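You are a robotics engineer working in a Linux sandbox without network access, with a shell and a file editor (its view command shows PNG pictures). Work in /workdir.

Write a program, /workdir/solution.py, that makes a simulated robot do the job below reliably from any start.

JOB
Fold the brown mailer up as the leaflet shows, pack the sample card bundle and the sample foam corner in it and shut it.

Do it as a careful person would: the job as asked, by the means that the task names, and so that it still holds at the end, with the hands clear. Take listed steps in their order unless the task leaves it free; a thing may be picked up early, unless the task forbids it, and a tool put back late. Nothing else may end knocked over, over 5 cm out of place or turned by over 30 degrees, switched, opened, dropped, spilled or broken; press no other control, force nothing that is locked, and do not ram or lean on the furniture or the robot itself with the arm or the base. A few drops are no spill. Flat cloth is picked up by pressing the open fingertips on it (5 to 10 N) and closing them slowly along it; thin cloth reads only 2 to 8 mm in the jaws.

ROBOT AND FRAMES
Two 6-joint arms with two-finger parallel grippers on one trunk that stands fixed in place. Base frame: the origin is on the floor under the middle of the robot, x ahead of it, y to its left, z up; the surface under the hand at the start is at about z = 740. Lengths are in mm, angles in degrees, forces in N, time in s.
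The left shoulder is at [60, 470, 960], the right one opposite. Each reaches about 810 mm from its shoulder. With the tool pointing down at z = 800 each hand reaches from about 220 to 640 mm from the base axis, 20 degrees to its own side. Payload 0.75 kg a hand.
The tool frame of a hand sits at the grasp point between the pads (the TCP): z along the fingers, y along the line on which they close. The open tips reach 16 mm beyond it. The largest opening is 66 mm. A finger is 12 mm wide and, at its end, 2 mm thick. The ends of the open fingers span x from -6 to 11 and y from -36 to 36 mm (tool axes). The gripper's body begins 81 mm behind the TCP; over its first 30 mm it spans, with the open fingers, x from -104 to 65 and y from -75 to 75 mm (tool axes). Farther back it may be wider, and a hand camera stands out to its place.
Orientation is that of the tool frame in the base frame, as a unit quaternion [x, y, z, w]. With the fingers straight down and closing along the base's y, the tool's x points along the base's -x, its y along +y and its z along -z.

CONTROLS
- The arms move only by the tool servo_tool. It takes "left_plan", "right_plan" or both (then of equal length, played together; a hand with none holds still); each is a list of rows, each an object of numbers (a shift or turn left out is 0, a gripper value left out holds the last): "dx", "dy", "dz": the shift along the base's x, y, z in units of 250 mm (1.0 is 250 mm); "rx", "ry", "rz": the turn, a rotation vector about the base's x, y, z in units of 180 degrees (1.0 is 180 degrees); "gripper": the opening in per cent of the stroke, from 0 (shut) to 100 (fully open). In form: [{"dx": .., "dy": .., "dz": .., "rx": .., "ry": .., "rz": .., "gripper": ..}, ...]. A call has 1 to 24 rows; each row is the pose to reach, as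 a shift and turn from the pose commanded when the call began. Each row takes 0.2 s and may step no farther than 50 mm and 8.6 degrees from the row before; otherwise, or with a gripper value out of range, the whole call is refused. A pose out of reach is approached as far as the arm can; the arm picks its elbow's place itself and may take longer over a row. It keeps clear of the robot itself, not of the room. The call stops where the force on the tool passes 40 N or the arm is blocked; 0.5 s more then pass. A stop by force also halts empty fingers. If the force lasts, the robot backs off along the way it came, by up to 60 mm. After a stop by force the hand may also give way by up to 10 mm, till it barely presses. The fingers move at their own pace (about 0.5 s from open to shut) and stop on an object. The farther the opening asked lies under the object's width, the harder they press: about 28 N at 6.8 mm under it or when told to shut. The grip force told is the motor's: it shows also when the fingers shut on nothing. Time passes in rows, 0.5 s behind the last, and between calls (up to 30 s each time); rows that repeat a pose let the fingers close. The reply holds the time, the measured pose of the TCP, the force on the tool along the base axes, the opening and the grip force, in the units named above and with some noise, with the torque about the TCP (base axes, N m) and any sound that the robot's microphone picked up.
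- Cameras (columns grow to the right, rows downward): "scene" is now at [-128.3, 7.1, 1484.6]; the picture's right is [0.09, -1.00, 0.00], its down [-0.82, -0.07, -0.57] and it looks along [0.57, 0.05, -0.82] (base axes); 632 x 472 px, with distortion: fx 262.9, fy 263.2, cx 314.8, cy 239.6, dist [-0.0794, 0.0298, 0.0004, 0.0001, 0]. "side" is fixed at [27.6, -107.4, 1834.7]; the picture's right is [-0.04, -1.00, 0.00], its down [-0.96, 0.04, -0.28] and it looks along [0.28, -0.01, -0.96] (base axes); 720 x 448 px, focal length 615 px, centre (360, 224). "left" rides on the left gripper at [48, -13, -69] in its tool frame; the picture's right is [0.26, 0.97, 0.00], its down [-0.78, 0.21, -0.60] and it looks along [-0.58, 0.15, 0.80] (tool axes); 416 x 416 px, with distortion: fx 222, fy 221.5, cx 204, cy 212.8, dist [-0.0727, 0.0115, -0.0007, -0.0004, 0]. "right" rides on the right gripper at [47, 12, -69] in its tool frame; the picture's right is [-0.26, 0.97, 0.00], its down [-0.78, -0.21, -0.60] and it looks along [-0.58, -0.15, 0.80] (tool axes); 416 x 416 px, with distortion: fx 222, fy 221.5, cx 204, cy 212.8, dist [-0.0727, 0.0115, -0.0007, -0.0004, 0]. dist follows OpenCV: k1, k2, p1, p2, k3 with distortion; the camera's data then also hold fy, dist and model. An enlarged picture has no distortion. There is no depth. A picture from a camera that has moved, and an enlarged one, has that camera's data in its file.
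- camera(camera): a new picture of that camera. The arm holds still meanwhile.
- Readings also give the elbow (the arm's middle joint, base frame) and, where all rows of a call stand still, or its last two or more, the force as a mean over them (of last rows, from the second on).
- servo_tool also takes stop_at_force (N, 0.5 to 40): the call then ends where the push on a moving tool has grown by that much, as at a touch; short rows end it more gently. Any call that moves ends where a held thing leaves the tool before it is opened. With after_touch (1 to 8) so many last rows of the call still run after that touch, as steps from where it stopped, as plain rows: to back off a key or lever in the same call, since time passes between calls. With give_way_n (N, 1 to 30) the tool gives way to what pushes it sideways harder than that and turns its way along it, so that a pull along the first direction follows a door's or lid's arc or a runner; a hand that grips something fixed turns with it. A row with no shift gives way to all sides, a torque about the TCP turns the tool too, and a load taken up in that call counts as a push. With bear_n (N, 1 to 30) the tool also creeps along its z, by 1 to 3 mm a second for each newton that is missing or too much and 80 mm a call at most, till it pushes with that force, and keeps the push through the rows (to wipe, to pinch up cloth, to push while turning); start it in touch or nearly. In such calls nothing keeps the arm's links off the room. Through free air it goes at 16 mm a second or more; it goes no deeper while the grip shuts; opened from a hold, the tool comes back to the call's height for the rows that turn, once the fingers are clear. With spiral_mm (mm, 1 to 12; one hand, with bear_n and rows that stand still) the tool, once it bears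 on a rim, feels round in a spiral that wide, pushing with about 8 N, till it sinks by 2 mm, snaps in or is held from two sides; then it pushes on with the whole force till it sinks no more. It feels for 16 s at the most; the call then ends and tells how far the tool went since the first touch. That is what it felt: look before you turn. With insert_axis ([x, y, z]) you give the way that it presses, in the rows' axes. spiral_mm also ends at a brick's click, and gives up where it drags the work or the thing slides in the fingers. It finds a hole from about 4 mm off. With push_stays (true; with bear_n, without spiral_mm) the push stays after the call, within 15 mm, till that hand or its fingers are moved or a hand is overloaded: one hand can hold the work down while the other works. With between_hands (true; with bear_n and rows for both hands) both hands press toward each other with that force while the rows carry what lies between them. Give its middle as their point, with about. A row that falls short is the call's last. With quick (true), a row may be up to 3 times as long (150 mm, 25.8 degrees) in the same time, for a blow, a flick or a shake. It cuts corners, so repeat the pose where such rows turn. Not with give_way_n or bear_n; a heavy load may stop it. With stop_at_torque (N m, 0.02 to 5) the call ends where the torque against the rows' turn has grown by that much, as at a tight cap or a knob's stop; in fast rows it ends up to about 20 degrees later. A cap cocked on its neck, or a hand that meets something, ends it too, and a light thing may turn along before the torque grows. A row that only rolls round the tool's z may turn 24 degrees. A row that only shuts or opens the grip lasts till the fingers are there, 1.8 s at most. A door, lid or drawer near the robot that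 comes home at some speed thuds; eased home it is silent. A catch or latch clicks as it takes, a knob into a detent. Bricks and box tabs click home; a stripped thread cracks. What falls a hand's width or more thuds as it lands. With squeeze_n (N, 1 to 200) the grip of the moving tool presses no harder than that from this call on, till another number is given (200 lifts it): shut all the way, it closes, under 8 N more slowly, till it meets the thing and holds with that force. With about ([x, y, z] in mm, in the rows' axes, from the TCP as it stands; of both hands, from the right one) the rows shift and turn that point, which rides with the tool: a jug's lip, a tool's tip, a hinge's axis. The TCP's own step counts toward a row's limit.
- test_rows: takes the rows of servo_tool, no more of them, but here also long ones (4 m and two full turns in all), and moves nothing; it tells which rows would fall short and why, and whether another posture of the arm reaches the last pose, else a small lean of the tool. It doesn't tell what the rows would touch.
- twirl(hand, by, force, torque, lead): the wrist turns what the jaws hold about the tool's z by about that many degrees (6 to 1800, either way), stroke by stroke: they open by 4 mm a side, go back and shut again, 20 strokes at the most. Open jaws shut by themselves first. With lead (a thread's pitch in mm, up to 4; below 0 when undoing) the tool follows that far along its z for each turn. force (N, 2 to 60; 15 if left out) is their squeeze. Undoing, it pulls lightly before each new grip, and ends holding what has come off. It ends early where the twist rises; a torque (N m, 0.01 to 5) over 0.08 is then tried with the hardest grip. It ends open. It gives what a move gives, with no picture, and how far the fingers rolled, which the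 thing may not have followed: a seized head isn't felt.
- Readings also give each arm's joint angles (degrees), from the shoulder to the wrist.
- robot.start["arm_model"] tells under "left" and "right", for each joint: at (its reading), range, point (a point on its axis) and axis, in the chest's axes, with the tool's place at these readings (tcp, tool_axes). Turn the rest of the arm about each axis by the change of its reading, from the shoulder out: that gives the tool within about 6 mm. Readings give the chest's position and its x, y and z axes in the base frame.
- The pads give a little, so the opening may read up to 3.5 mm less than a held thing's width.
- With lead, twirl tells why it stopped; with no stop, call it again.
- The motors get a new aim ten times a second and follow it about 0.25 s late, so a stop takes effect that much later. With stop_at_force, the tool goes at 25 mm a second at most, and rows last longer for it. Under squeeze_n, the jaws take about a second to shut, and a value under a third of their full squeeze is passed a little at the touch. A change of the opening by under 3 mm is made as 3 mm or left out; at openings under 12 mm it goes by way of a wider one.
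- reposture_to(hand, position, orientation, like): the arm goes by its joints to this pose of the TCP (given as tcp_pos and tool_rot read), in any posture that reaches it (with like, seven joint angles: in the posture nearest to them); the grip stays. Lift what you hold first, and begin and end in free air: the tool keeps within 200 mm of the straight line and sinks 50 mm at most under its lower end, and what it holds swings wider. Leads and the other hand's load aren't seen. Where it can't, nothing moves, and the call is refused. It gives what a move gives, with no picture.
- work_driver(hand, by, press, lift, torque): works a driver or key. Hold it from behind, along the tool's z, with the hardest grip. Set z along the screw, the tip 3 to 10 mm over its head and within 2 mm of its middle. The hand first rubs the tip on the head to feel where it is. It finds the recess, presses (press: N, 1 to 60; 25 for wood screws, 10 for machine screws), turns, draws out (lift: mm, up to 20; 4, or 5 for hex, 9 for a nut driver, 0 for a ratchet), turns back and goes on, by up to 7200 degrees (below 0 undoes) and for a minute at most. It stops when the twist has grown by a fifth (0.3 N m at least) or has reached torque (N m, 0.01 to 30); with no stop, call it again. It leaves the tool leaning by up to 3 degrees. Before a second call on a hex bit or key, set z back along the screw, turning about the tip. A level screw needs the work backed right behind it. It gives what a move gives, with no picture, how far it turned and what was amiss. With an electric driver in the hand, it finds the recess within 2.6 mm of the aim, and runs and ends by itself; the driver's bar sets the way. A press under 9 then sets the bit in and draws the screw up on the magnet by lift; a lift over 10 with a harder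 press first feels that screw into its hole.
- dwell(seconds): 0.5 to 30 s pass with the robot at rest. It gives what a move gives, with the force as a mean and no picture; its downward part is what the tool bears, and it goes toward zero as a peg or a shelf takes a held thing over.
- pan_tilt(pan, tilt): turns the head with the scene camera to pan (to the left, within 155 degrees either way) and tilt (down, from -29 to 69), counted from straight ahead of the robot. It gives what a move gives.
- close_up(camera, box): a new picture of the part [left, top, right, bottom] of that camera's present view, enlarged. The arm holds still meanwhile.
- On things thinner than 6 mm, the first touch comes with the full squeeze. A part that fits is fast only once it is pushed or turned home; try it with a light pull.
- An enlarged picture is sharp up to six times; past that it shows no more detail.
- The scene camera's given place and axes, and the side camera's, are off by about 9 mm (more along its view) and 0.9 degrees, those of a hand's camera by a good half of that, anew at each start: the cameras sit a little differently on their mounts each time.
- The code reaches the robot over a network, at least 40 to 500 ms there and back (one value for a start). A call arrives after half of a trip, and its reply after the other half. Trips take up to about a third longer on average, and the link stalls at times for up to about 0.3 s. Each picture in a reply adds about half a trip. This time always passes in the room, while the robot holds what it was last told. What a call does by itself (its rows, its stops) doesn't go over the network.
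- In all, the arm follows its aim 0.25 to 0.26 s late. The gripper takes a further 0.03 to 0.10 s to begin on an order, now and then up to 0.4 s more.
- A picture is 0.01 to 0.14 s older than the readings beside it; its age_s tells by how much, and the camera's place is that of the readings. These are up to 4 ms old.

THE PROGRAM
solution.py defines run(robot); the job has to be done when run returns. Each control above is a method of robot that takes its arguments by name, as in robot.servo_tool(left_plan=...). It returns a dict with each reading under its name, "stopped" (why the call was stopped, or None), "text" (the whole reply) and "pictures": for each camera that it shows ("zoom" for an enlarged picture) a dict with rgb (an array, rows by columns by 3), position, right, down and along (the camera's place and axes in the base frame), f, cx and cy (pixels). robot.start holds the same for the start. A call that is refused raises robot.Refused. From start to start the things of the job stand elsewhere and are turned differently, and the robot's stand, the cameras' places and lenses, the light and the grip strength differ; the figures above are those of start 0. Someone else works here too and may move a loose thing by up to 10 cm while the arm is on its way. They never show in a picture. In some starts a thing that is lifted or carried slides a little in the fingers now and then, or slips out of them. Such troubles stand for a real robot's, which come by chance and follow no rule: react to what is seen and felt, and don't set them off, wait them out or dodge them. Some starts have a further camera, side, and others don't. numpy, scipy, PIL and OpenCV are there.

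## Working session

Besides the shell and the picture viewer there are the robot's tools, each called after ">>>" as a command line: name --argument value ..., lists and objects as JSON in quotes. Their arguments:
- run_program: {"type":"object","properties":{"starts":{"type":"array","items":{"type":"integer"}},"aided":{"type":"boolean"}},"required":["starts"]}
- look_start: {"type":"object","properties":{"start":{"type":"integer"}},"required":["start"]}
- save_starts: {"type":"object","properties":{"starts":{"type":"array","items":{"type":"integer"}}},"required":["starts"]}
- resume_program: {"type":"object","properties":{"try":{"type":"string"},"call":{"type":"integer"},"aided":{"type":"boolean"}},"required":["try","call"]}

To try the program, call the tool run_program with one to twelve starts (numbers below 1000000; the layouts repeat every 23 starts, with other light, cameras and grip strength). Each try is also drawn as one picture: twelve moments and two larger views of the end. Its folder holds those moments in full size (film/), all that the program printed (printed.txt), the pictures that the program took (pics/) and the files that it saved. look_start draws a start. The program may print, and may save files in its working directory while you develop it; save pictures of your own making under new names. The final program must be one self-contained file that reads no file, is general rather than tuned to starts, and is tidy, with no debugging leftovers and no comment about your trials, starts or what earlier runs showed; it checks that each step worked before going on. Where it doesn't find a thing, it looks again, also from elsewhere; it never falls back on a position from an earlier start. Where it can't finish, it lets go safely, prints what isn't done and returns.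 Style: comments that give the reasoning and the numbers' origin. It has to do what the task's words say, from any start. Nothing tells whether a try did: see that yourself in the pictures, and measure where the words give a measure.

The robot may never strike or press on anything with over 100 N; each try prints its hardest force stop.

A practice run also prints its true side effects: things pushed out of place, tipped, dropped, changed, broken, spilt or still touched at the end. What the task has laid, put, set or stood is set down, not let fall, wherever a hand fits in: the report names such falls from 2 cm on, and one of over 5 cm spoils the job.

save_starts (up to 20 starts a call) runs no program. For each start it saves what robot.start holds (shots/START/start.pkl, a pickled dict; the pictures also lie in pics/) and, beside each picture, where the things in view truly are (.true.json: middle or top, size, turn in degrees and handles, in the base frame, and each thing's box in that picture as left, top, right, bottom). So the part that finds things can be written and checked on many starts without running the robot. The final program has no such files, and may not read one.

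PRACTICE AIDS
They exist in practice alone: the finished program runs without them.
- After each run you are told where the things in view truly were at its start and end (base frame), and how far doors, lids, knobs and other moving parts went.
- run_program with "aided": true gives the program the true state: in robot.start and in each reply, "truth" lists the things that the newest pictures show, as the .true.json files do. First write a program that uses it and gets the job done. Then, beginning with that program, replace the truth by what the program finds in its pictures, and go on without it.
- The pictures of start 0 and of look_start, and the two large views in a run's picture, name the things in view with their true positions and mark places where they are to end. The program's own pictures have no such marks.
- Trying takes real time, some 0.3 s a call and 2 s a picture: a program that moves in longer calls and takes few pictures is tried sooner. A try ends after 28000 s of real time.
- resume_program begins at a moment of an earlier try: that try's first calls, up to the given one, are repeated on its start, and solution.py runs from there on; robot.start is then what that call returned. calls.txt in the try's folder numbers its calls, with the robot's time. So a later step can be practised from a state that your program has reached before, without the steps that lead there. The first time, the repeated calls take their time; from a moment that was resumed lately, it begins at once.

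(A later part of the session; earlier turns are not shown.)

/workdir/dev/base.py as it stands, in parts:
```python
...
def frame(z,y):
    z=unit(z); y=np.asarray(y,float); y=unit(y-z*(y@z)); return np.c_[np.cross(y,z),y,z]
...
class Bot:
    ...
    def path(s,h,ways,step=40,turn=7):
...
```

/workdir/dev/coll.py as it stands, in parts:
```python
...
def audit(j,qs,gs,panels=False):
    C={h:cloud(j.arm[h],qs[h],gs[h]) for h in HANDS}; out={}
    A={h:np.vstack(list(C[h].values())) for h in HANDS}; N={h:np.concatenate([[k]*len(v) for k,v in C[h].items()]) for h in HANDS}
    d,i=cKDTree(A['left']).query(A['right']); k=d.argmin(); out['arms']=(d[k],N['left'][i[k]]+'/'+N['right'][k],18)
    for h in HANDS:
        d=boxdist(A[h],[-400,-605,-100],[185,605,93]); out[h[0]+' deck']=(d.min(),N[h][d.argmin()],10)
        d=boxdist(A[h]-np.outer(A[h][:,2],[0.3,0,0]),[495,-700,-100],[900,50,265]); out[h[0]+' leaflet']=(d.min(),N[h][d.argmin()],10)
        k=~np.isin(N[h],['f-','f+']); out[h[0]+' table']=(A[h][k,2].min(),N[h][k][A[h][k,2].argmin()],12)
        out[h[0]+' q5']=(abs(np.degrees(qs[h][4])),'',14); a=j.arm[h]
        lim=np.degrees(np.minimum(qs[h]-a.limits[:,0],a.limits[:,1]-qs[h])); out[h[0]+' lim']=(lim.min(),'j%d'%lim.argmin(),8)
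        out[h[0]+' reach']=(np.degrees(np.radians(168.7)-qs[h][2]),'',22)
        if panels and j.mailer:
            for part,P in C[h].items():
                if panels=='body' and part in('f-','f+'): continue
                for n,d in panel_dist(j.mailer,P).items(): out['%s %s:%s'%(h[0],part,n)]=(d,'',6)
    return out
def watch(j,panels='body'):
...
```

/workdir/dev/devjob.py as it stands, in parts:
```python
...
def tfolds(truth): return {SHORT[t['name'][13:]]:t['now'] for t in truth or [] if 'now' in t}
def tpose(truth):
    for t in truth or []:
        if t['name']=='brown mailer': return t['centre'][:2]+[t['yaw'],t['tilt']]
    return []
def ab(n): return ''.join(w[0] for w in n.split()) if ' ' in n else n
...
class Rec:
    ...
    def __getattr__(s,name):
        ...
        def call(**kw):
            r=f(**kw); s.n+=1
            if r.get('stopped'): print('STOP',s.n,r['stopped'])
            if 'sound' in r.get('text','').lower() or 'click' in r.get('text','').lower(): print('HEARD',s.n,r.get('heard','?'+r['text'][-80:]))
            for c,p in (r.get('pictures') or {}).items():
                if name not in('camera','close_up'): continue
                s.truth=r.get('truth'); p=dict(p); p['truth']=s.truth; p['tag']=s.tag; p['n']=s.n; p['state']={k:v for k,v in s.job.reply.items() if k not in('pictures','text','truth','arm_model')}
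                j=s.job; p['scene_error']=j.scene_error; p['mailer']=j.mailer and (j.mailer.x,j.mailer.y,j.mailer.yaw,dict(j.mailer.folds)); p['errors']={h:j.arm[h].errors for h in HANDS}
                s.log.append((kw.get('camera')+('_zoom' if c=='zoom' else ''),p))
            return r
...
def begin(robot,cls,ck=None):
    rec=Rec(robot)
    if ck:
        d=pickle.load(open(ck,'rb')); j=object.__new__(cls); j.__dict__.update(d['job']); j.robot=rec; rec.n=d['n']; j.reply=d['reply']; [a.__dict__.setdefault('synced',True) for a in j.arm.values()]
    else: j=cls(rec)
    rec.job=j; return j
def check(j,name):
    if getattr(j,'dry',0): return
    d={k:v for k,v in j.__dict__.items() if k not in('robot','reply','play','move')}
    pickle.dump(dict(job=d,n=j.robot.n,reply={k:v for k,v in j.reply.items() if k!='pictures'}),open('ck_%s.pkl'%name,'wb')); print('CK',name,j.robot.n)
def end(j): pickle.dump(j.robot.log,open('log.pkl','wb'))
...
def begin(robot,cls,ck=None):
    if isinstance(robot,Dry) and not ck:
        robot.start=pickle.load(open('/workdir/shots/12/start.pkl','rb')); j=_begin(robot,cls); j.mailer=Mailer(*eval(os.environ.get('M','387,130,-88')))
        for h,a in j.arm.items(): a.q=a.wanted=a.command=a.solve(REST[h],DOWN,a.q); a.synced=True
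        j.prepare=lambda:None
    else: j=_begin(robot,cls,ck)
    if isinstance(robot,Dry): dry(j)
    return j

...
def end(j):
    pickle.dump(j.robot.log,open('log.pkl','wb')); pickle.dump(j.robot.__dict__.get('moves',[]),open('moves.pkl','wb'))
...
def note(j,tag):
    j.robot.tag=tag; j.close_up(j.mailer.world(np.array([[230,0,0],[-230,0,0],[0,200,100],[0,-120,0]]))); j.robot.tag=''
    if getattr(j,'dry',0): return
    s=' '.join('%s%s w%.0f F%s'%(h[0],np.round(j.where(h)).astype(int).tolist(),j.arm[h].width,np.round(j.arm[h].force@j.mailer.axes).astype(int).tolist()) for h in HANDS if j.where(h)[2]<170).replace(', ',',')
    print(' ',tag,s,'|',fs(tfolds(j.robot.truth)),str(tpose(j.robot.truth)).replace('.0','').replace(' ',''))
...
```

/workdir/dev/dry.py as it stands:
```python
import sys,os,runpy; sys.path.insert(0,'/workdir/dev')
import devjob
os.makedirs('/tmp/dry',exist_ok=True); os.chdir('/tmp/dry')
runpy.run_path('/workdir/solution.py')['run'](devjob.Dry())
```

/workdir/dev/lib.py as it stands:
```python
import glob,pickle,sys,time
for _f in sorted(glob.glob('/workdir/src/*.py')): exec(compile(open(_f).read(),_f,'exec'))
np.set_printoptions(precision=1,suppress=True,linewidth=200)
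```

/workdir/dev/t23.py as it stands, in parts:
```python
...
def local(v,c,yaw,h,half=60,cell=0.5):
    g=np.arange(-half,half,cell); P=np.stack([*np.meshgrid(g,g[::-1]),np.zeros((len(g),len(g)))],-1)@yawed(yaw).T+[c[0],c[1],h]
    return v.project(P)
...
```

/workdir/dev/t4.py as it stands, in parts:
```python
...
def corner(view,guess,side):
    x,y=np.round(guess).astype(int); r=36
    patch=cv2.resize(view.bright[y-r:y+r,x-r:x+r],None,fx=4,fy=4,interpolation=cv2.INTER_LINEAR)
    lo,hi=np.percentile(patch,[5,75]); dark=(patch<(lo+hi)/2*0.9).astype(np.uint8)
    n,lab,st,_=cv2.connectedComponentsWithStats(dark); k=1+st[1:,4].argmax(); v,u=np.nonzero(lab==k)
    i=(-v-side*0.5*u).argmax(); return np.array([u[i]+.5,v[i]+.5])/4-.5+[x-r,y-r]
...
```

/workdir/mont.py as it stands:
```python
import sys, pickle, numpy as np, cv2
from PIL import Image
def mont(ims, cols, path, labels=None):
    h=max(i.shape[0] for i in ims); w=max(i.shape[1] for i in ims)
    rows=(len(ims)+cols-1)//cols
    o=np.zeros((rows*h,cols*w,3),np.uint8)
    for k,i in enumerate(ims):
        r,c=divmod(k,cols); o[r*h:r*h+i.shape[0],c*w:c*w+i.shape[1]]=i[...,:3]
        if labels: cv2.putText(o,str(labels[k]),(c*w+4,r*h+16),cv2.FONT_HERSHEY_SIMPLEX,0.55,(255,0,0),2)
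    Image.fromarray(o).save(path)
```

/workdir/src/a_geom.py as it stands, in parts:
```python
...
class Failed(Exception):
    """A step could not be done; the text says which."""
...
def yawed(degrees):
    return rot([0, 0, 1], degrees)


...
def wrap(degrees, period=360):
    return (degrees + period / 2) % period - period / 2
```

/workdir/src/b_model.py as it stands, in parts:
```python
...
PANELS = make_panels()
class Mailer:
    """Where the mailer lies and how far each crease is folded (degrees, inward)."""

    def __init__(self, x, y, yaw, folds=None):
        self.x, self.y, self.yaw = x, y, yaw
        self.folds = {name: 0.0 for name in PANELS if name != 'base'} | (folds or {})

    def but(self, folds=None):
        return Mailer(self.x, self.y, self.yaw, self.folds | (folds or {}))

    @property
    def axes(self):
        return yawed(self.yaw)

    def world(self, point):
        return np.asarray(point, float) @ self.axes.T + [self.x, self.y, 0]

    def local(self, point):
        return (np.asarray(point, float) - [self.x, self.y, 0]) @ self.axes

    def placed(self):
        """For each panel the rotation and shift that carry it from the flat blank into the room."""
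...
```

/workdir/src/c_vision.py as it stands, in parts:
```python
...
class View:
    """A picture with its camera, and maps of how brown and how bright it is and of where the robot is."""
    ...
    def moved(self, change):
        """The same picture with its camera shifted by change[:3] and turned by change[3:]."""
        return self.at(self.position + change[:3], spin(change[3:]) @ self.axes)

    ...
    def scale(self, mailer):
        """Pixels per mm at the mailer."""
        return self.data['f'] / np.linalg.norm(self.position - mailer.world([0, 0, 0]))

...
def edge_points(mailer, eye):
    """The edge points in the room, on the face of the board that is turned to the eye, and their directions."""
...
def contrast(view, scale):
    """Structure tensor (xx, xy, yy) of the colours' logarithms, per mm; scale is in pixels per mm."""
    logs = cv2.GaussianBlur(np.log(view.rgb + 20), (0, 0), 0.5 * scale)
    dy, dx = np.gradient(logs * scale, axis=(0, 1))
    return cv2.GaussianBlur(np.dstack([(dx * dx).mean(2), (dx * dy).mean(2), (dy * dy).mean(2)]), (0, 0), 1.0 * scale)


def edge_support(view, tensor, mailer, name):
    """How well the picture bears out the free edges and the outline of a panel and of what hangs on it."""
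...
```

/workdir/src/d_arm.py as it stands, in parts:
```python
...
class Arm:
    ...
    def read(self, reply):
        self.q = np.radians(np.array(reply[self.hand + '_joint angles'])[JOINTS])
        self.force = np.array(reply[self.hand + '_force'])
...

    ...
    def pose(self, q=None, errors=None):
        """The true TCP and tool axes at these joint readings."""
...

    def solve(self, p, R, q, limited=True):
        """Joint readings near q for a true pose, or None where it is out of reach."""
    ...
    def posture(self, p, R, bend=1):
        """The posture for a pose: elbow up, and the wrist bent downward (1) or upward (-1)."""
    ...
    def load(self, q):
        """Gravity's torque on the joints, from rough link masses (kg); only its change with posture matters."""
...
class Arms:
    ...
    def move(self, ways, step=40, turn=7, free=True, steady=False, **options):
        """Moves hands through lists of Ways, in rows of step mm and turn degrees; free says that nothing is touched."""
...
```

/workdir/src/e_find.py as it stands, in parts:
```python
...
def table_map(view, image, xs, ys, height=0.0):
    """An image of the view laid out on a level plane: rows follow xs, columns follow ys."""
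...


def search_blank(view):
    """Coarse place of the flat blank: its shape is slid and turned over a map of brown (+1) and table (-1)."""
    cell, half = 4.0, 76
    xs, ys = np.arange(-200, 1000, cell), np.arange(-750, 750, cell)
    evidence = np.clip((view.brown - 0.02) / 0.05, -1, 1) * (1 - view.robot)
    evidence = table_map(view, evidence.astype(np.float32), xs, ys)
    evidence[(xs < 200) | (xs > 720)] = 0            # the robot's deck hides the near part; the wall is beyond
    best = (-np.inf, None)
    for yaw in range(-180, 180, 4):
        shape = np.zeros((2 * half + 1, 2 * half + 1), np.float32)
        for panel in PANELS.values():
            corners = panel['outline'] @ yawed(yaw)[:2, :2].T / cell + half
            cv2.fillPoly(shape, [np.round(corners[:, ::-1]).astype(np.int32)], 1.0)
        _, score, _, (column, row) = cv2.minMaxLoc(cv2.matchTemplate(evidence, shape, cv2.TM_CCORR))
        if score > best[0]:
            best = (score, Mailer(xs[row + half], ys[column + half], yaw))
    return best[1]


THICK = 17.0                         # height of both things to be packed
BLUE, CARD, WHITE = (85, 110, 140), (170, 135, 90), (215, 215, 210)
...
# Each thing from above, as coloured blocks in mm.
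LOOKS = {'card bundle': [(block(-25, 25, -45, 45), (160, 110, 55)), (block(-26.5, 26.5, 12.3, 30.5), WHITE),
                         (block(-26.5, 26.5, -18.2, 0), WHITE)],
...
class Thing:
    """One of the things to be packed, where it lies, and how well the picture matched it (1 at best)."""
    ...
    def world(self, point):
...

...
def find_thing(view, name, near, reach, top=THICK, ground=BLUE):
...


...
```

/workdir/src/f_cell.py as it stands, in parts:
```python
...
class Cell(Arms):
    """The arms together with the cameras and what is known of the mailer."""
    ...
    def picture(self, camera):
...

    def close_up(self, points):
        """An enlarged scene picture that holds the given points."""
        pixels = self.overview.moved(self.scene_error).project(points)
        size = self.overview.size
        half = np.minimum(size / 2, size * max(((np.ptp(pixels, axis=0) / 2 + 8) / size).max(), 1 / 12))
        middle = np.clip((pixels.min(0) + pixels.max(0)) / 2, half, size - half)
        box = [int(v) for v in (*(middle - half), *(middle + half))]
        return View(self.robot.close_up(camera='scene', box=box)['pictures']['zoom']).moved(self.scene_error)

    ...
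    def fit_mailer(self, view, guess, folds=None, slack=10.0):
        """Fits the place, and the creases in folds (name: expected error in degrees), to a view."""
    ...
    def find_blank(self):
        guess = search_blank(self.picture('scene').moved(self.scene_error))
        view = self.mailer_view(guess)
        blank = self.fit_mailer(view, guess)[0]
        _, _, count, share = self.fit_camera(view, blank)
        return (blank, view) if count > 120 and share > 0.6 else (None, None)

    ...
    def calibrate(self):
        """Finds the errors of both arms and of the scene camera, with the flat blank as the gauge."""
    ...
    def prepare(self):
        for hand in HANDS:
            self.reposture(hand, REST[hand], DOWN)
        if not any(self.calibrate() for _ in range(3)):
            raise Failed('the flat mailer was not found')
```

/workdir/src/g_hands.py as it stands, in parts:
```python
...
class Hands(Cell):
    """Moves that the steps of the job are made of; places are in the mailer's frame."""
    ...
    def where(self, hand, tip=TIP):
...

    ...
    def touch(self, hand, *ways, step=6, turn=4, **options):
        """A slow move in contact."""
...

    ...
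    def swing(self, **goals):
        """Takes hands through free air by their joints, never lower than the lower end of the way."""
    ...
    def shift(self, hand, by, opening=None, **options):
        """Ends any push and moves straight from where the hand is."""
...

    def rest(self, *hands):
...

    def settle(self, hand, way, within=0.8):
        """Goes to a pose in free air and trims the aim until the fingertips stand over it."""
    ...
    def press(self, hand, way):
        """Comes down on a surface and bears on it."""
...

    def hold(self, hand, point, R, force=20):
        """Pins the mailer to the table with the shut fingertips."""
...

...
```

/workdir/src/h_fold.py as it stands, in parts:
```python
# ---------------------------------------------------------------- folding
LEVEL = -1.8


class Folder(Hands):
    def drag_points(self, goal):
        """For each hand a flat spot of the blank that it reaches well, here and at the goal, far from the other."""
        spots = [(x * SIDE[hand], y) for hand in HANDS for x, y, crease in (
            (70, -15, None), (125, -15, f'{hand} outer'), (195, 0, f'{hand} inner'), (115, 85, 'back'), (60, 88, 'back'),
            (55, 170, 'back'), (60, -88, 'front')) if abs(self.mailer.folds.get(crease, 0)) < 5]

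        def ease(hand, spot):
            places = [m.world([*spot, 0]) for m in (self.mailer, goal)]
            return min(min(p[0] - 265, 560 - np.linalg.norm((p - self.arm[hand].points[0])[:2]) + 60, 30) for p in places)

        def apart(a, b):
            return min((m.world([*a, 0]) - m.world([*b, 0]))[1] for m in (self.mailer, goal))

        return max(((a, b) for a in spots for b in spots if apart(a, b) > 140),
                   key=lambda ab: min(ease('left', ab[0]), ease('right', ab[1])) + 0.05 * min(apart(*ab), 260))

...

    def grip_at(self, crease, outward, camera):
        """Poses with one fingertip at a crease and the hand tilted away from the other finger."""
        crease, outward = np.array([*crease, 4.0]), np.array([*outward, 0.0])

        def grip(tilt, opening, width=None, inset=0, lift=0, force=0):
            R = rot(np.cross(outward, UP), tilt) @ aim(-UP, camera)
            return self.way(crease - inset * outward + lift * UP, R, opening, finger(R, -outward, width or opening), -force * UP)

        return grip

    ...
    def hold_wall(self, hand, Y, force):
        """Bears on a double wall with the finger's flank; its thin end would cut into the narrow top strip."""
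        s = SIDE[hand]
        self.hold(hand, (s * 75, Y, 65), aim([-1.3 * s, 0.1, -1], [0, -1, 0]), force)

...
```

```bash
cd /workdir; python3 - <<'E'
import re
# --- e_find: coarse search for any state, table and leaflet
p='src/e_find.py'; s=open(p).read()
a=s.index('def search_blank'); b=s.index('THICK = ')
s=s[:a]+'''def search_mailer(view, guess, turns, reach):
    """Coarse place of the mailer: its silhouette is slid and turned over a map of brown (+1) and not brown (-1)."""
    cell, half = 4.0, 100
    count = int(reach / cell) + half
    xs, ys = (middle + cell * np.arange(-count, count + 1) for middle in (guess.x, guess.y))
    evidence = np.clip((view.brown - 0.02) / 0.05, -1, 1) * (1 - view.robot)
    evidence = table_map(view, evidence.astype(np.float32), xs, ys)
    evidence[xs < 215] = 0                           # the robot's deck hides the near part
    best = (-np.inf, None)
    for turn in turns:
        shape = np.zeros((2 * half + 1, 2 * half + 1), np.uint8)
        for name, (R, t) in Mailer(guess.x, guess.y, guess.yaw + turn, guess.folds).placed().items():
            rays = PANELS[name]['outline'] @ R[:, :2].T + t - view.position
            corners = (view.position - rays * view.position[2] / rays[:, 2:])[:, :2] - [guess.x, guess.y]
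            cv2.fillPoly(shape, [np.round(corners[:, ::-1] / cell + half).astype(np.int32)], 1)
        # A rim of the opposite sign keeps the shape from settling inside something larger, such as the door.
        shape = 2.0 * shape - cv2.dilate(shape, np.ones((9, 9), np.uint8))
        _, score, _, (column, row) = cv2.minMaxLoc(cv2.matchTemplate(evidence, shape.astype(np.float32), cv2.TM_CCORR))
        if score > best[0]:
            best = (score, Mailer(xs[row + half], ys[column + half], wrap(guess.yaw + turn), guess.folds))
    return best[1]


def largest_hull(mask):
    """Convex outline of the largest patch of a map, as rows and columns."""
    patches = cv2.findContours(cv2.morphologyEx(mask.astype(np.uint8), cv2.MORPH_OPEN, np.ones((3, 3), np.uint8)),
                               cv2.RETR_EXTERNAL, cv2.CHAIN_APPROX_SIMPLE)[0]
    return cv2.convexHull(max(patches, key=cv2.contourArea))[:, 0, ::-1] if patches else np.zeros((1, 2))


def depth_in(outline, points):
    """How far each point lies inside a polygon (below zero: outside)."""
    outline = np.asarray(outline, np.float32)
    return np.array([cv2.pointPolygonTest(outline, (float(x), float(y)), True) for x, y in np.atleast_2d(points)[:, :2]])


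# Corners of the gripper's rail, of its two cameras and of the wrist, in the tool frame.
HAND_CORNERS = np.array([(x, y, z) for xs, half, zs in (((-25, 25), 77, (-81, -110)), ((68,), 30, (-62, -105)),
                                                        ((-104,), 23, (-95, -150)), ((-30, 30), 30, (-220,)))
                         for x in xs for y in (-half, half) for z in zs] + [(2.5, -36, 16), (2.5, 36, 16)], float)


class Room:
    """The table top and the leaflet that stands on it, as outlines from above."""

    def __init__(self, view):
        cell, origin = 5.0, np.array([180.0, -800.0])
        xs, ys = origin[0] + cell * np.arange(160), origin[1] + cell * np.arange(320)
        brown, bright = table_map(view, view.brown, xs, ys), table_map(view, view.bright, xs, ys)
        near = np.ix_((xs > 250) & (xs < 550), np.abs(ys) < 350)
        blue = brown < 0.6 * np.percentile(brown[near], 20)
        self.table = origin + cell * largest_hull(blue)
        # The leaflet is white: much brighter than the table, and neither blue nor brown.
        white = (bright > 1.45 * np.median(bright[blue])) & (np.abs(brown) < 0.06) & (ys < 150)
        self.leaflet = origin + cell * largest_hull(white)

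    def off_leaflet(self, points):
        """Distance of points from the leaflet, which leans back by a fifth of its height."""
        points = np.atleast_2d(points)
        away = points[:, :2] / np.linalg.norm(points[:, :2], axis=1, keepdims=True)
        return -depth_in(self.leaflet, points[:, :2] - 0.2 * points[:, 2:] * away).max()

    def clearance(self, way):
        """How far a hand stays from the leaflet and from the robot's deck (edge at x = 185, top at z = 93)."""
        corners = way.p + HAND_CORNERS @ way.R.T
        return min(self.off_leaflet(corners), (corners - [185, 0, 93])[:, ::2].max(1).min())


'''+s[b:]
open(p,'w').write(s)

p='src/f_cell.py'; s=open(p).read()
s=s.replace("guess = search_blank(self.picture('scene').moved(self.scene_error))","guess = search_mailer(self.scene(), Mailer(350, 0, 0), range(0, 360, 4), 260)")
s=s.replace('''    def close_up(self, points):''','''    def scene(self):
        return self.picture('scene').moved(self.scene_error)

    def hand_view(self, hand):
        """A picture of a hand's camera, with the camera where the calibration puts it."""
        (p, R), mount = self.arm[hand].pose(), self.arm[hand].mount
        return self.picture(hand).at(p + R @ mount.position, R @ mount.axes)

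    def close_up(self, points):''')
s=s.replace('''        if not any(self.calibrate() for _ in range(3)):
            raise Failed('the flat mailer was not found')
''','''        if not any(self.calibrate() for _ in range(3)):
            raise Failed('the flat mailer was not found')
        self.room = Room(self.scene())

    def look(self, expected=None, measure=()):
        """Finds the mailer again, its creases being about as expected, and measures the creases named."""
        guess = self.mailer.but(expected)
        for _ in range(3):
            view = self.close_up(np.vstack([edge_points(m, self.overview.position)[0] for m in (self.mailer, guess)]))
            found = search_mailer(view, guess, range(-44, 45, 4), 130)
            if np.hypot(found.x - guess.x, found.y - guess.y) < 20 and abs(wrap(found.yaw - guess.yaw)) < 10:
                break
            guess = self.mailer = search_mailer(self.scene(), guess, range(-60, 61, 4), 170)
        tensor = contrast(view, view.scale(found))
        loose = {name: 5 for name in ('back', 'lid', 'flap') if guess.folds['back'] > 5}
        mailer = self.fit_mailer(view, found, loose, 6)[0]
        for name in measure:
            angles = np.arange(-50 if 'ear' in name else -4, 131, 4)
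            support = [edge_support(view, tensor, mailer.but({name: angle}), name) for angle in angles]
            mailer = mailer.but({name: float(angles[np.argmax(support)])})
        self.mailer = self.fit_mailer(view, mailer, loose | dict.fromkeys(measure, 3), 4)[0]
        return view
''')
open(p,'w').write(s)

# --- drag
p='src/h_fold.py'; s=open(p).read()
a=s.index('    def drag_points'); b=s.index('    def grip_at')
s=s[:a]+'''    def handles(self, goal):
        """For each hand a spot to slide the mailer by: well in reach here and at the goal, and far from the other."""
        folds, spots = self.mailer.folds, []
        for hand, s in SIDE.items():
            spots += [(s * x, y, 5) for x, y, creases in (
                (70, -15, [f'{hand} outer', 'front']), (125, -15, [f'{hand} outer']), (195, 0, [f'{hand} outer', f'{hand} inner']),
                (115, 85, ['back']), (60, 88, ['back']), (55, 170, ['back']), (60, -88, ['front']))
                if all(abs(folds[name]) < 8 for name in creases)]
            if folds[f'{hand} inner'] + folds[f'{hand} top'] > 160:
                spots.append((s * 75, -15, 65))

        def ease(hand, spot):
            places = [m.world(spot) for m in (self.mailer, goal)]
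            return min(min(p[0] - 265, 620 - np.linalg.norm((p - self.arm[hand].points[0])[:2]), 30) for p in places)

        def apart(a, b):
            return min((m.world(a) - m.world(b))[1] for m in (self.mailer, goal))

        return max(((a, b) for a in spots for b in spots if apart(a, b) > 110), default=None,
                   key=lambda ab: min(ease('left', ab[0]), ease('right', ab[1])) + 0.05 * min(apart(*ab), 260))

    def drag(self, goal):
        """Slides the mailer toward a place with both hands, turning it by 40 degrees at most."""
        start = self.mailer
        goal = start.toward(goal, min(1, 40 / max(abs(wrap(goal.yaw - start.yaw)), 1)))
        spots = self.handles(goal)
        if spots is None:
            return
        spots = dict(zip(HANDS, spots))

        def at(hand, mailer, lift=0, push=(0, 0, 0)):
            s = SIDE[hand]
            if spots[hand][2] > 5:
                R = mailer.axes @ flank(hand)
            else:
                R = aim([0.1, 0.45 * s, -1], [0, -s, 0] if start.folds['back'] > 30 else [-1, 0, 0])
            return Way(mailer.world(spots[hand]) + lift * UP - R @ TIP, R, 0, push)

        self.swing(**{hand: at(hand, start, 105) for hand in HANDS})
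        self.move({hand: [at(hand, start, 11)] for hand in HANDS})
        for hand in HANDS:
            self.press(hand, at(hand, start, 0, -13 * UP))
        along = {hand: at(hand, goal).p - at(hand, start).p for hand in HANDS}
        parts = np.linspace(0, 1, 2 + int(max(map(np.linalg.norm, along.values())) / 9))[1:]
        # The soft arms are led by the 3 N that the sliding takes.
        push = {hand: 3 * way / max(np.linalg.norm(way), 15) - 13 * UP for hand, way in along.items()}
        self.move({hand: [at(hand, start.toward(goal, part), 0, push[hand]) for part in parts] for hand in HANDS}, free=False)
        for hand in HANDS:
            self.shift(hand, 15 * UP, step=6, free=False)
        self.move({hand: [at(hand, goal, 105)] for hand in HANDS})
        self.rest(*HANDS)
        self.mailer = goal
        self.look()

    def place(self, goal, within=9):
        for _ in range(6):
            if self.mailer.off(goal) < within:
                return
            self.drag(goal)
        if self.mailer.off(goal) > 3 * within:
            raise Failed('the mailer could not be slid into place')

'''+s[b:]
s=s.replace("LEVEL = -1.8\n",'''LEVEL = -1.8


def flank(hand):
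    """The hand leaning so far outward that the finger's flank, not its end, bears on a double wall."""
    return aim([-1.3 * SIDE[hand], 0.1, -1], [0, -1, 0])
''')
s=s.replace("self.hold(hand, (s * 75, Y, 65), aim([-1.3 * s, 0.1, -1], [0, -1, 0]), force)","self.hold(hand, (s * 75, Y, 65), flank(hand), force)")
open(p,'w').write(s)

p='src/b_model.py'; s=open(p).read()
s=s.replace('''    @property
''','''    def toward(self, goal, part):
        return Mailer(self.x + part * (goal.x - self.x), self.y + part * (goal.y - self.y),
                      self.yaw + part * wrap(goal.yaw - self.yaw), self.folds)

    def off(self, other):
        """The larger of the shift and of what the turn makes at the side walls, in mm."""
        return max(np.hypot(other.x - self.x, other.y - self.y), 120 * np.radians(abs(wrap(other.yaw - self.yaw))))

    @property
''')
open(p,'w').write(s)
E
cat > dev/t33.py <<'E'
from devjob import *
sys.path.insert(0,'/workdir')
from mont import *
ims=[]; names=[]
for s in [2,17,9,-1,-6,-19,-21,-22,-11,-3,-100,-90001]:
    if s>0:
        L=pickle.load(open('/workdir/runs/084_start%d/log.pkl'%s,'rb')); p=[p for k,p in L if p['tag']=='all'][0]; v=View(p).moved(p['scene_error'])
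    else: v=View(pickle.load(open('/workdir/shots/%d/start.pkl'%-s,'rb'))['pictures']['scene'])
    xs,ys=np.arange(1000,150,-5.),np.arange(750,-750,-5.)
    m=table_map(v,v.rgb,xs,ys).astype(np.uint8).copy(); r=Room(v); M=search_mailer(v,Mailer(350,0,0),range(0,360,4),260); print(s,M.x,M.y,M.yaw,end=';')
    for o,c in ((r.table,(0,255,0)),(r.leaflet,(255,0,0))): cv2.polylines(m,[np.int32(([750,1000]-o[:,::-1])/5)],True,c)
    ims.append(m); names.append(str(s))
mont(ims,4,'/workdir/v/a.png',names)
E
python3 dev/t33.py
```

```text
2 262.0 -20.0 -72.0;17 258.0 92.0 -112.0;9 322.0 -36.0 -164.0;-1 306.0 68.0 -96.0;-6 326.0 20.0 -56.0;-19 326.0 -120.0 -76.0;-21 258.0 -60.0 -112.0;-22 286.0 -72.0 -64.0;-11 250.0 -16.0 -100.0;-3 370.0 12.0 -52.0;-100 342.0 -20.0 -72.0;-90001 254.0 -20.0 -72.0;
```

View /workdir/v/a.png

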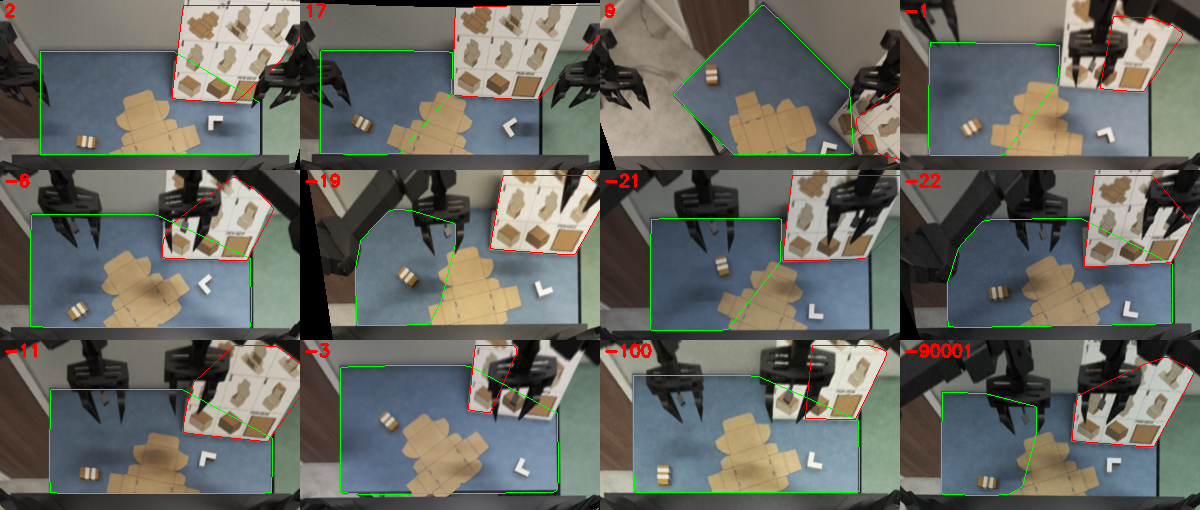

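```bash
cd /workdir; python3 - <<'E'
p='src/e_find.py'; s=open(p).read()
a=s.index('def largest_hull'); b=s.index('def depth_in')
s=s[:a]+'''def hull_of(mask, least):
    """Convex outline, as rows and columns, of those patches of a map that have at least so many cells."""
    patches = cv2.findContours(cv2.morphologyEx(mask.astype(np.uint8), cv2.MORPH_OPEN, np.ones((3, 3), np.uint8)),
                               cv2.RETR_EXTERNAL, cv2.CHAIN_APPROX_SIMPLE)[0]
    patches = [patch for patch in patches if cv2.contourArea(patch) > least]
    return cv2.convexHull(np.vstack(patches))[:, 0, ::-1].copy() if patches else np.zeros((1, 2), np.int32)


'''+s[b:]
a=s.index("        brown, bright = table_map"); b=s.index('    def off_leaflet')
s=s[:a]+'''        brown, robot = table_map(view, view.brown, xs, ys), table_map(view, view.robot, xs, ys)
        blue = brown < 0.6 * np.percentile(brown[np.ix_((xs > 250) & (xs < 550), np.abs(ys) < 350)], 20)
        table = cv2.boxPoints(cv2.minAreaRect(hull_of(blue, 400)))
        top = cv2.erode(cv2.fillConvexPoly(np.zeros(blue.shape, np.uint8), np.int32(table[:, ::-1]), 1), np.ones((9, 9)))
        # The leaflet is what covers the table without being blue or brown and is larger than the foam corner.
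        white = (top > 0) & (np.abs(brown) < 0.055) & (robot < 0.5) & (xs > 250)[:, None]
        self.table, self.leaflet = origin + cell * table, origin + cell * hull_of(white, 250)

'''+s[b:]
open(p,'w').write(s)
E
python3 dev/t33.py >/dev/null
```

```text
(no output)
```

View /workdir/v/a.png

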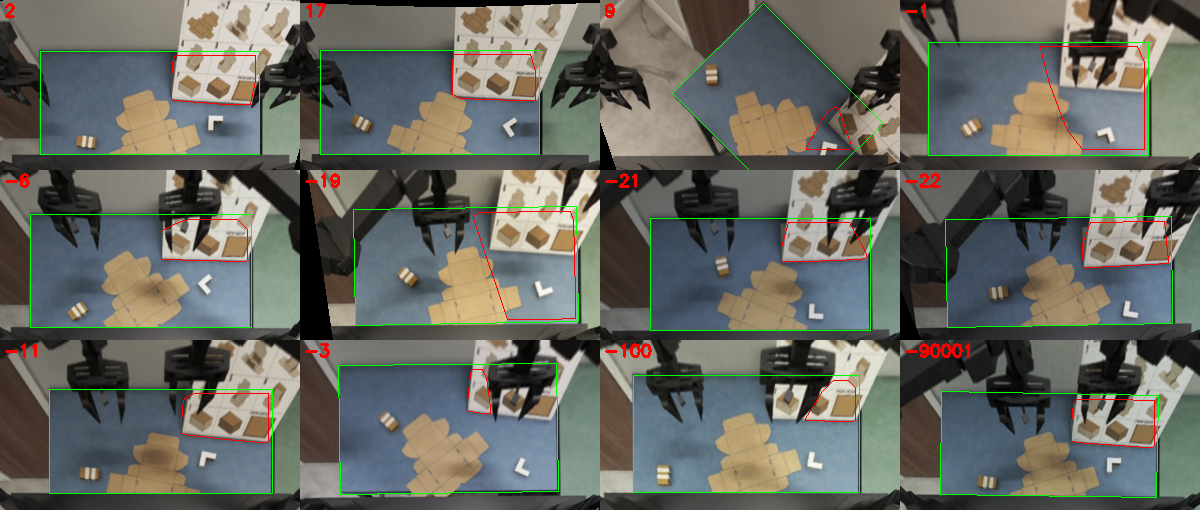

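```bash
cd /workdir; cat > dev/t34.py <<'E'
from devjob import *
for s in [-9,-1,-19,-6,-2,-17,-14,-20,-5678]:
    v=View(pickle.load(open('/workdir/shots/%d/start.pkl'%-s,'rb'))['pictures']['scene'])
    xs,ys=np.arange(250,700,5.),np.arange(-450,400,5.)
    br,bt,rb=[table_map(v,im,xs,ys) for im in (v.brown,v.bright,v.robot)]
    k=(rb<0.5)&(br<0.09)
    H=np.histogram2d(bt[k],br[k]*100,[np.arange(200,760,70),np.arange(-21,10,3)])[0]
    print(s,'med',np.median(bt[k]),np.median(br[k])*100,' | '.join('%d:%s'%(200+70*i,','.join('%d'%(-21+3*j) for j in np.flatnonzero(r>120))) for i,r in enumerate(H)))
E
python3 dev/t34.py
```

```text
-9 med 281.2493 -5.6601806 200:-9,-6 | 270:-9,-6,-3,6 | 340:3,6 | 410:3 | 480: | 550: | 620:
-1 med 363.04736 -4.6936855 200: | 270:-9,-6 | 340:-9,-6,-3 | 410:-6 | 480:3 | 550:3 | 620:3
-19 med 347.65967 -5.867455 200:-6 | 270:-9,-6 | 340:-9,-6 | 410:-6 | 480: | 550:3 | 620:3
-6 med 368.02423 -7.959102 200:-9 | 270:-12,-9 | 340:-12,-9 | 410:-9,6 | 480:-9 | 550:0 | 620:0
-2 med 331.65045 -7.036242 200:-9 | 270:-9,-6 | 340:-9 | 410:-9,-6,6 | 480:3 | 550:0,3 | 620:0
-17 med 318.99738 -7.8405 200:-9 | 270:-12,-9 | 340:-9,6 | 410:-9,6 | 480:0,3 | 550:0,3 | 620:
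-14 med 327.43054 -10.533229 200:-12 | 270:-12,-9 | 340:-12 | 410: | 480: | 550:0 | 620:
-20 med 424.5702 -7.3147388 200: | 270:-12 | 340:-12,-9,-6 | 410:-9,6 | 480:-9 | 550: | 620:0
-5678 med 342.38898 -8.000562 200:-9 | 270:-9,-6 | 340:-12,-9,6 | 410: | 480:0 | 550:0 | 620:
```

```bash
cd /workdir; python3 - <<'E'
p='src/e_find.py'; s=open(p).read()
s=s.replace("blue = brown < 0.6 * np.percentile(brown[np.ix_((xs > 250) & (xs < 550), np.abs(ys) < 350)], 20)","tint = np.percentile(brown[np.ix_((xs > 250) & (xs < 550), np.abs(ys) < 350)], 25)\n        blue = brown < 0.55 * tint")
s=s.replace("(np.abs(brown) < 0.055) & (robot < 0.5)","(brown > tint + 0.06) & (brown < 0.095) & (robot < 0.5)")
s=s.replace("np.clip((view.brown - 0.02) / 0.05, -1, 1)","np.clip((view.brown - 0.06) / 0.05, -1, 1)")
open(p,'w').write(s)
E
cat > src/i_pack.py <<'E'


# ---------------------------------------------------------------- packing
class Grip:
    """A way to take a thing and lay it in the box: the spot gripped, in the thing's own frame, and where it goes."""

    def __init__(self, spot, place, turn):
        self.spot, self.place, self.turn = np.array([*spot, 0.0]), place, turn

    def axes(self, lean):
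        """In the box the fingers close along X, and the hand leans forward to keep its camera off the lid."""
        return yawed(-self.turn) @ aim([0, lean, -1], [0, 1, 0])


LEAN = 0.28
# For each thing: the hand, the width gripped, the squeeze in N (foam dents easily) and the two grips that fit the box.
PACKING = {'card bundle': ('left', 52, 14, [Grip((0, 0), (-24, 0), 0), Grip((0, 0), (-24, 0), 180)]),
           'foam corner': ('right', 24, 7, [Grip((-23, 10), (39, -8), 0), Grip((10, -23), (39, 6), -90)])}
SURE = 0.66                          # a picture of the thing matches better than this; anything else matches worse


class Packer(Folder):
    def find(self, name):
        """Looks over the whole table, then closely at the best match; the arms stand aside for a second look."""
        for aside in (0, 1):
            view = self.close_up(np.array([[x, y, 0] for x in (220, 700) for y in (-520, 520)]))
            thing = find_thing(view, name, np.array([450, 0, 0]), (230, 540))
            view = self.close_up(thing.middle + [[-90, -90, 0], [90, 90, 0], [-90, 90, 0], [90, -90, 0]])
            thing = find_thing(view, name, thing.middle, (21, 21))
            if thing.match > SURE:
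                return thing
            self.swing(**{hand: Way(REST[hand] + [-40, -130 * SIDE[hand], 60], DOWN) for hand in HANDS})
        self.rest(*HANDS)
        return None

    def grip_way(self, thing, grip, lean, lift, opening=None, push=(0, 0, 0)):
        R = yawed(thing.yaw) @ grip.axes(lean)
        return Way(thing.world(grip.spot) + (4 + lift) * UP - R @ TIP, R, opening, push)

    def comfort(self, hand, ways, q=None):
        """The worst margin along some poses: to the room in mm, and to the joints' limits and singular bends."""
        arm, worst = self.arm[hand], 30
        q = arm.posture(ways[0].p, ways[0].R) if q is None else q
        for way in ways:
            q = None if q is None else arm.solve(way.p, way.R, q)
            if q is None:
                return -np.inf
            angles = np.degrees(q)
            worst = min(worst, self.room.clearance(way) - 8, abs(angles[4]) - 8, 152 - angles[2], 170 - np.abs(angles[[3, 5]]).max())
        return worst

    def haul(self, thing, goal, grip, lean, lift):
        """The easiest level way from one place of a thing to another, turning either way round: margin and poses."""
        hand, turn, options = PACKING[thing.name][0], wrap(goal.yaw - thing.yaw), []
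        for turn in (turn, turn - 360 * np.sign(turn)):
            for delay in (1, 2.5):
                count = int(max(abs(turn) / 8, np.linalg.norm(goal.middle - thing.middle) / 30, 2))
                ways = [self.grip_way(Thing(thing.name, *(thing.middle + part * (goal.middle - thing.middle))[:2],
                                            thing.yaw + turn * part ** delay), grip, lean, lift) for part in np.linspace(0, 1, count + 1)]
                options.append((self.comfort(hand, [self.grip_way(thing, grip, lean, 0)] + ways) - abs(turn) / 60 - delay / 2, ways))
        return max(options, key=lambda option: option[0])

    def holds(self, name):
        hand, width = PACKING[name][:2]
        return abs(self.arm[hand].width - width + 3) < 7

    def pick(self, thing, grip, lean):
        """Takes a thing off the table after a last look from the hand; False if it has gone or is not in the jaws."""
        hand, width, squeeze, _ = PACKING[thing.name]
        opening = min(OPEN, width + 22)
        self.swing(**{hand: self.grip_way(thing, grip, lean, 130, OPEN)})
        self.go(hand, self.grip_way(thing, grip, lean, 50))
        seen = find_thing(self.hand_view(hand), thing.name, thing.middle, (30, 30))
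        turn = wrap(seen.yaw - thing.yaw, 180 if thing.name == 'card bundle' else 360)
        self.say('pick', thing.name, seen.middle - thing.middle, turn, seen.match)
        if seen.match < SURE - 0.1 or np.linalg.norm(seen.middle - thing.middle) > 20 or abs(turn) > 15:
            return False
        thing.middle, thing.yaw = seen.middle, thing.yaw + turn
        self.settle(hand, self.grip_way(thing, grip, lean, 22, opening), 1.2)
        self.touch(hand, self.grip_way(thing, grip, lean, 0))
        self.touch(hand, self.grip_way(thing, grip, lean, 0, 0), squeeze_n=squeeze)
        self.say('gripped', self.arm[hand].width, self.where(hand))
        return self.holds(thing.name)

    def set_down(self, thing, grip, lean, opening):
        """Lowers what the hand holds onto the table or the box's floor and opens; False if it did not get there."""
        hand = PACKING[thing.name][0]
        self.touch(hand, self.grip_way(thing, grip, lean, 2, push=-2 * UP), step=9, carrying=True)
        self.say('down', self.arm[hand].width, self.where(hand))
        if self.where(hand)[2] > 14:
            return False
        self.shift(hand, 0 * UP, opening, free=False)
        self.shift(hand, 25 * UP, free=False, step=9, squeeze_n=200)
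        return True

    def lift_off(self, hand):
        """Straight up from whatever the hand did on the table, and to rest."""
        if self.where(hand)[2] < 100:
            self.shift(hand, 0 * UP, OPEN, free=False, squeeze_n=200)
            self.shift(hand, (115 - self.where(hand)[2]) * UP, free=False, step=20)
        self.rest(hand)

    def park(self, thing, spots):
        """Lays a thing down on the handiest of some free spots, turned so that it is easy to take again."""
        hand, _, _, grips = PACKING[thing.name]
        options = []
        for lean in (LEAN, 0.6, -0.3):
            for grip in grips:
                for spot in spots:
                    # The hand's camera toward the robot's middle is a relaxed posture.
                    goal = Thing(thing.name, *spot, grip.turn - 90 + 100 * SIDE[hand])
                    margin, ways = self.haul(thing, goal, grip, lean, 14)
                    options.append((min(margin, 10) - 2 * (lean != LEAN), ways, goal, grip, lean))
        margin, ways, goal, grip, lean = max(options, key=lambda option: option[0])
        self.say('park', thing.name, margin, goal.middle, lean)
        if margin < -12:
            raise Failed(f'the {thing.name} is out of reach')
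        if self.pick(thing, grip, lean):
            if self.go(hand, *self.haul(thing, goal, grip, lean, 14)[1], step=25, free=False, carrying=True):
                self.set_down(goal, grip, lean, OPEN)
        self.lift_off(hand)

    def in_box(self, name, place, turn):
        return Thing(name, *self.mailer.world([*place, 0])[:2], self.mailer.yaw + turn)

    def ways_into_box(self, thing, grip):
        """Low over the table to the side of the box, so that a slip is no fall, and only then up and over the wall."""
        hand = PACKING[thing.name][0]
        goal = self.in_box(thing.name, grip.place, grip.turn)
        beside = self.in_box(thing.name, (SIDE[hand] * 185, -45), grip.turn)
        margin, ways = self.haul(thing, beside, grip, LEAN, 14)
        near = self.in_box(thing.name, (SIDE[hand] * 150, -20), grip.turn)
        return margin, ways, [self.grip_way(near, grip, LEAN, 78), self.grip_way(goal, grip, LEAN, 78)], goal

    def load(self, thing):
        """One attempt to lay a thing in the box; False if no grip takes it there from where it lies."""
        hand, width, _, grips = PACKING[thing.name]
        grip = max(grips, key=lambda grip: self.ways_into_box(thing, grip)[0])
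        self.say('load', thing.name, self.ways_into_box(thing, grip)[0])
        if self.ways_into_box(thing, grip)[0] < -6:
            return False
        if self.pick(thing, grip, LEAN):
            _, low, over, goal = self.ways_into_box(thing, grip)
            if (self.go(hand, *low, step=25, free=False, carrying=True) and self.holds(thing.name)
                    and self.go(hand, *over, step=25, free=False, carrying=True) and self.holds(thing.name)):
                self.note('over')
                self.set_down(goal, grip, LEAN, width + 8)
                self.shift(hand, 75 * UP, step=20)
        self.lift_off(hand)
        return True

    def inspect(self, hand, name):
        """Looks into the box with a hand's camera."""
        self.swing(**{hand: self.way([SIDE[hand] * 20, -12, 105], aim([0, LEAN, -1], [0, 1, 0]), OPEN)})
        return find_thing(self.hand_view(hand), name, self.mailer.world([0, 0, 0]), (66, 66), THICK + BOARD, CARD)

    def make_room(self, bundle):
        """Pushes the bundle to the left; the open fingers could not put it that near the wall."""
        X, Y, _ = self.mailer.local(bundle.middle)

        def at(x, z):
            return self.way([x, np.clip(Y, -8, 3), z], aim([0, LEAN, -1], [0, 1, 0]), 0)

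        self.go('left', at(X + 42, 100), at(X + 42, 30))
        self.touch('left', at(X + 42, 9), at(-16, 9))
        self.note('pushed')
        self.touch('left', at(-8, 12))
        self.go('left', at(-8, 110))
E
cat >> dev/devjob.py <<'E'

def say(j,*a): print('   ',*[np.round(x,2) if isinstance(x,(float,np.floating)) else x for x in a])
Hands.say=say
def things(j):
    out=''
    for t in j.robot.truth or []:
        if t['name'].startswith('sample'): out+=' %s%s yaw%.0f t%.0f'%(t['name'][7],np.round(j.mailer.local(np.array(t['centre'])-TABLE)).astype(int).tolist(),wrap(t['yaw']-j.mailer.yaw),t.get('tilt',0))
    return out
_look=Cell.look
def devlook(j,expected=None,measure=()):
    if getattr(j,'dry',0): j.mailer=j.mailer.but(expected); return
    j.robot.tag='look:'+','.join(measure); g=j.mailer.but(expected); j.robot.guess=(g.x,g.y,g.yaw,dict(g.folds)); v=_look(j,expected,measure); j.robot.tag=''
    f=tfolds(j.robot.truth); m=j.mailer; tp=tpose(j.robot.truth)
    s=' '.join('%s=%.0f/%.0f'%(ab(k),m.folds[k],f.get(k,np.nan)) for k in measure)
    bad=' '.join('%s=%.0f/%.0f'%(ab(k),m.folds[k],f[k]) for k in f if k not in measure and abs(f[k]-m.folds[k])>9)
    print('#%d look %.0f %.0f %.0f'%(j.robot.n,m.x,m.y,m.yaw),'(%+.0f %+.0f %+.0f t%.0f)'%(m.x-tp[0],m.y-tp[1],wrap(m.yaw-tp[2]),tp[3]) if tp else '',s,bad and '~ '+bad)
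    if getattr(j,'cheat',0): j.mailer=m.but({k:f[k] for k in measure if k in f})
    return v
Cell.look=devlook
E
sed -i "s/p\['errors'\]={h:j.arm\[h\].errors for h in HANDS}/p['errors']={h:j.arm[h].errors for h in HANDS}; p['guess']=s.__dict__.get('guess'); p['mounts']={h:(j.arm[h].mount.position,j.arm[h].mount.axes,j.arm[h].pose()) for h in HANDS if hasattr(j.arm[h],'mount')}/" dev/devjob.py
cat > solution.py <<'E'
import sys; sys.path.insert(0,'/workdir/dev')
from devjob import *
from coll import *
def run(robot):
    j=begin(robot,Packer,'/workdir/runs/077_start12/ck_latched.pkl')
    try:
        D=getattr(j,'dry',0)
        if D:
            watch(j); j.room=Room(View(pickle.load(open('/workdir/shots/12/start.pkl','rb'))['pictures']['scene']))
            T={'card bundle':Thing('card bundle',391,453,55),'foam corner':Thing('foam corner',531,-172,33)}
            j.find=lambda n:T[n]; j.hand_view=lambda h:0; j.holds=lambda n:True
            import lib; lib.find_thing=lambda v,n,*a:T[n]
        else: j.room=Room(j.scene())
        j.place(Mailer(347,10,-90)); check(j,'atD')
        b=j.find('card bundle'); print(b.middle,b.yaw,b.match,things(j))
        j.load(b); b=j.inspect('left','card bundle'); print(j.mailer.local(b.middle),wrap(b.yaw-j.mailer.yaw),b.match,things(j))
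        if D: b=j.in_box('card bundle',(-24,0),0)
        if b.match<0.5: return
        j.make_room(b);  b=j.inspect('left','card bundle'); print(j.mailer.local(b.middle),wrap(b.yaw-j.mailer.yaw),b.match,things(j)); j.rest('left'); j.look(); check(j,'bundle')
        b=j.find('foam corner'); print(b.middle,b.yaw,b.match,things(j))
        j.load(b); b=j.inspect('right','foam corner'); print(j.mailer.local(b.middle),wrap(b.yaw-j.mailer.yaw),b.match,things(j)); j.rest('right'); j.look(); check(j,'packed')
    except Failed as e: print('FAILED',e)
    finally: end(j)
E
sed -i 's/np.outer(A\[h\]\[:,2\],\[0.3,0,0\]),\[495,-700,-100\],\[900,50,265\]/np.outer(A[h][:,2],[0.21,0,0]),[497,-700,-100],[900,-10,265]/' dev/coll.py
python3 dev/t33.py >/dev/null; time python3 dev/dry.py
```

```text
   ! place:69 drag:50 r leaflet=5(d405);
   ! press:85 touch:26 r leaflet=3(d405);
   ! place:69 drag:57 l d405:left wing=0;
[391. 453.   0.] 55 1.0 
    load card bundle -7.74
[-443.   44.    0.] 145.0 1.0 
[-443.   44.    0.] 145.0 1.0 
[ 531. -172.    0.] 33 1.0 
    load foam corner -9.28
[182. 184.   0.] 123.0 1.0 
real	0m3.354s
user	0m3.424s
sys	0m0.080s
```

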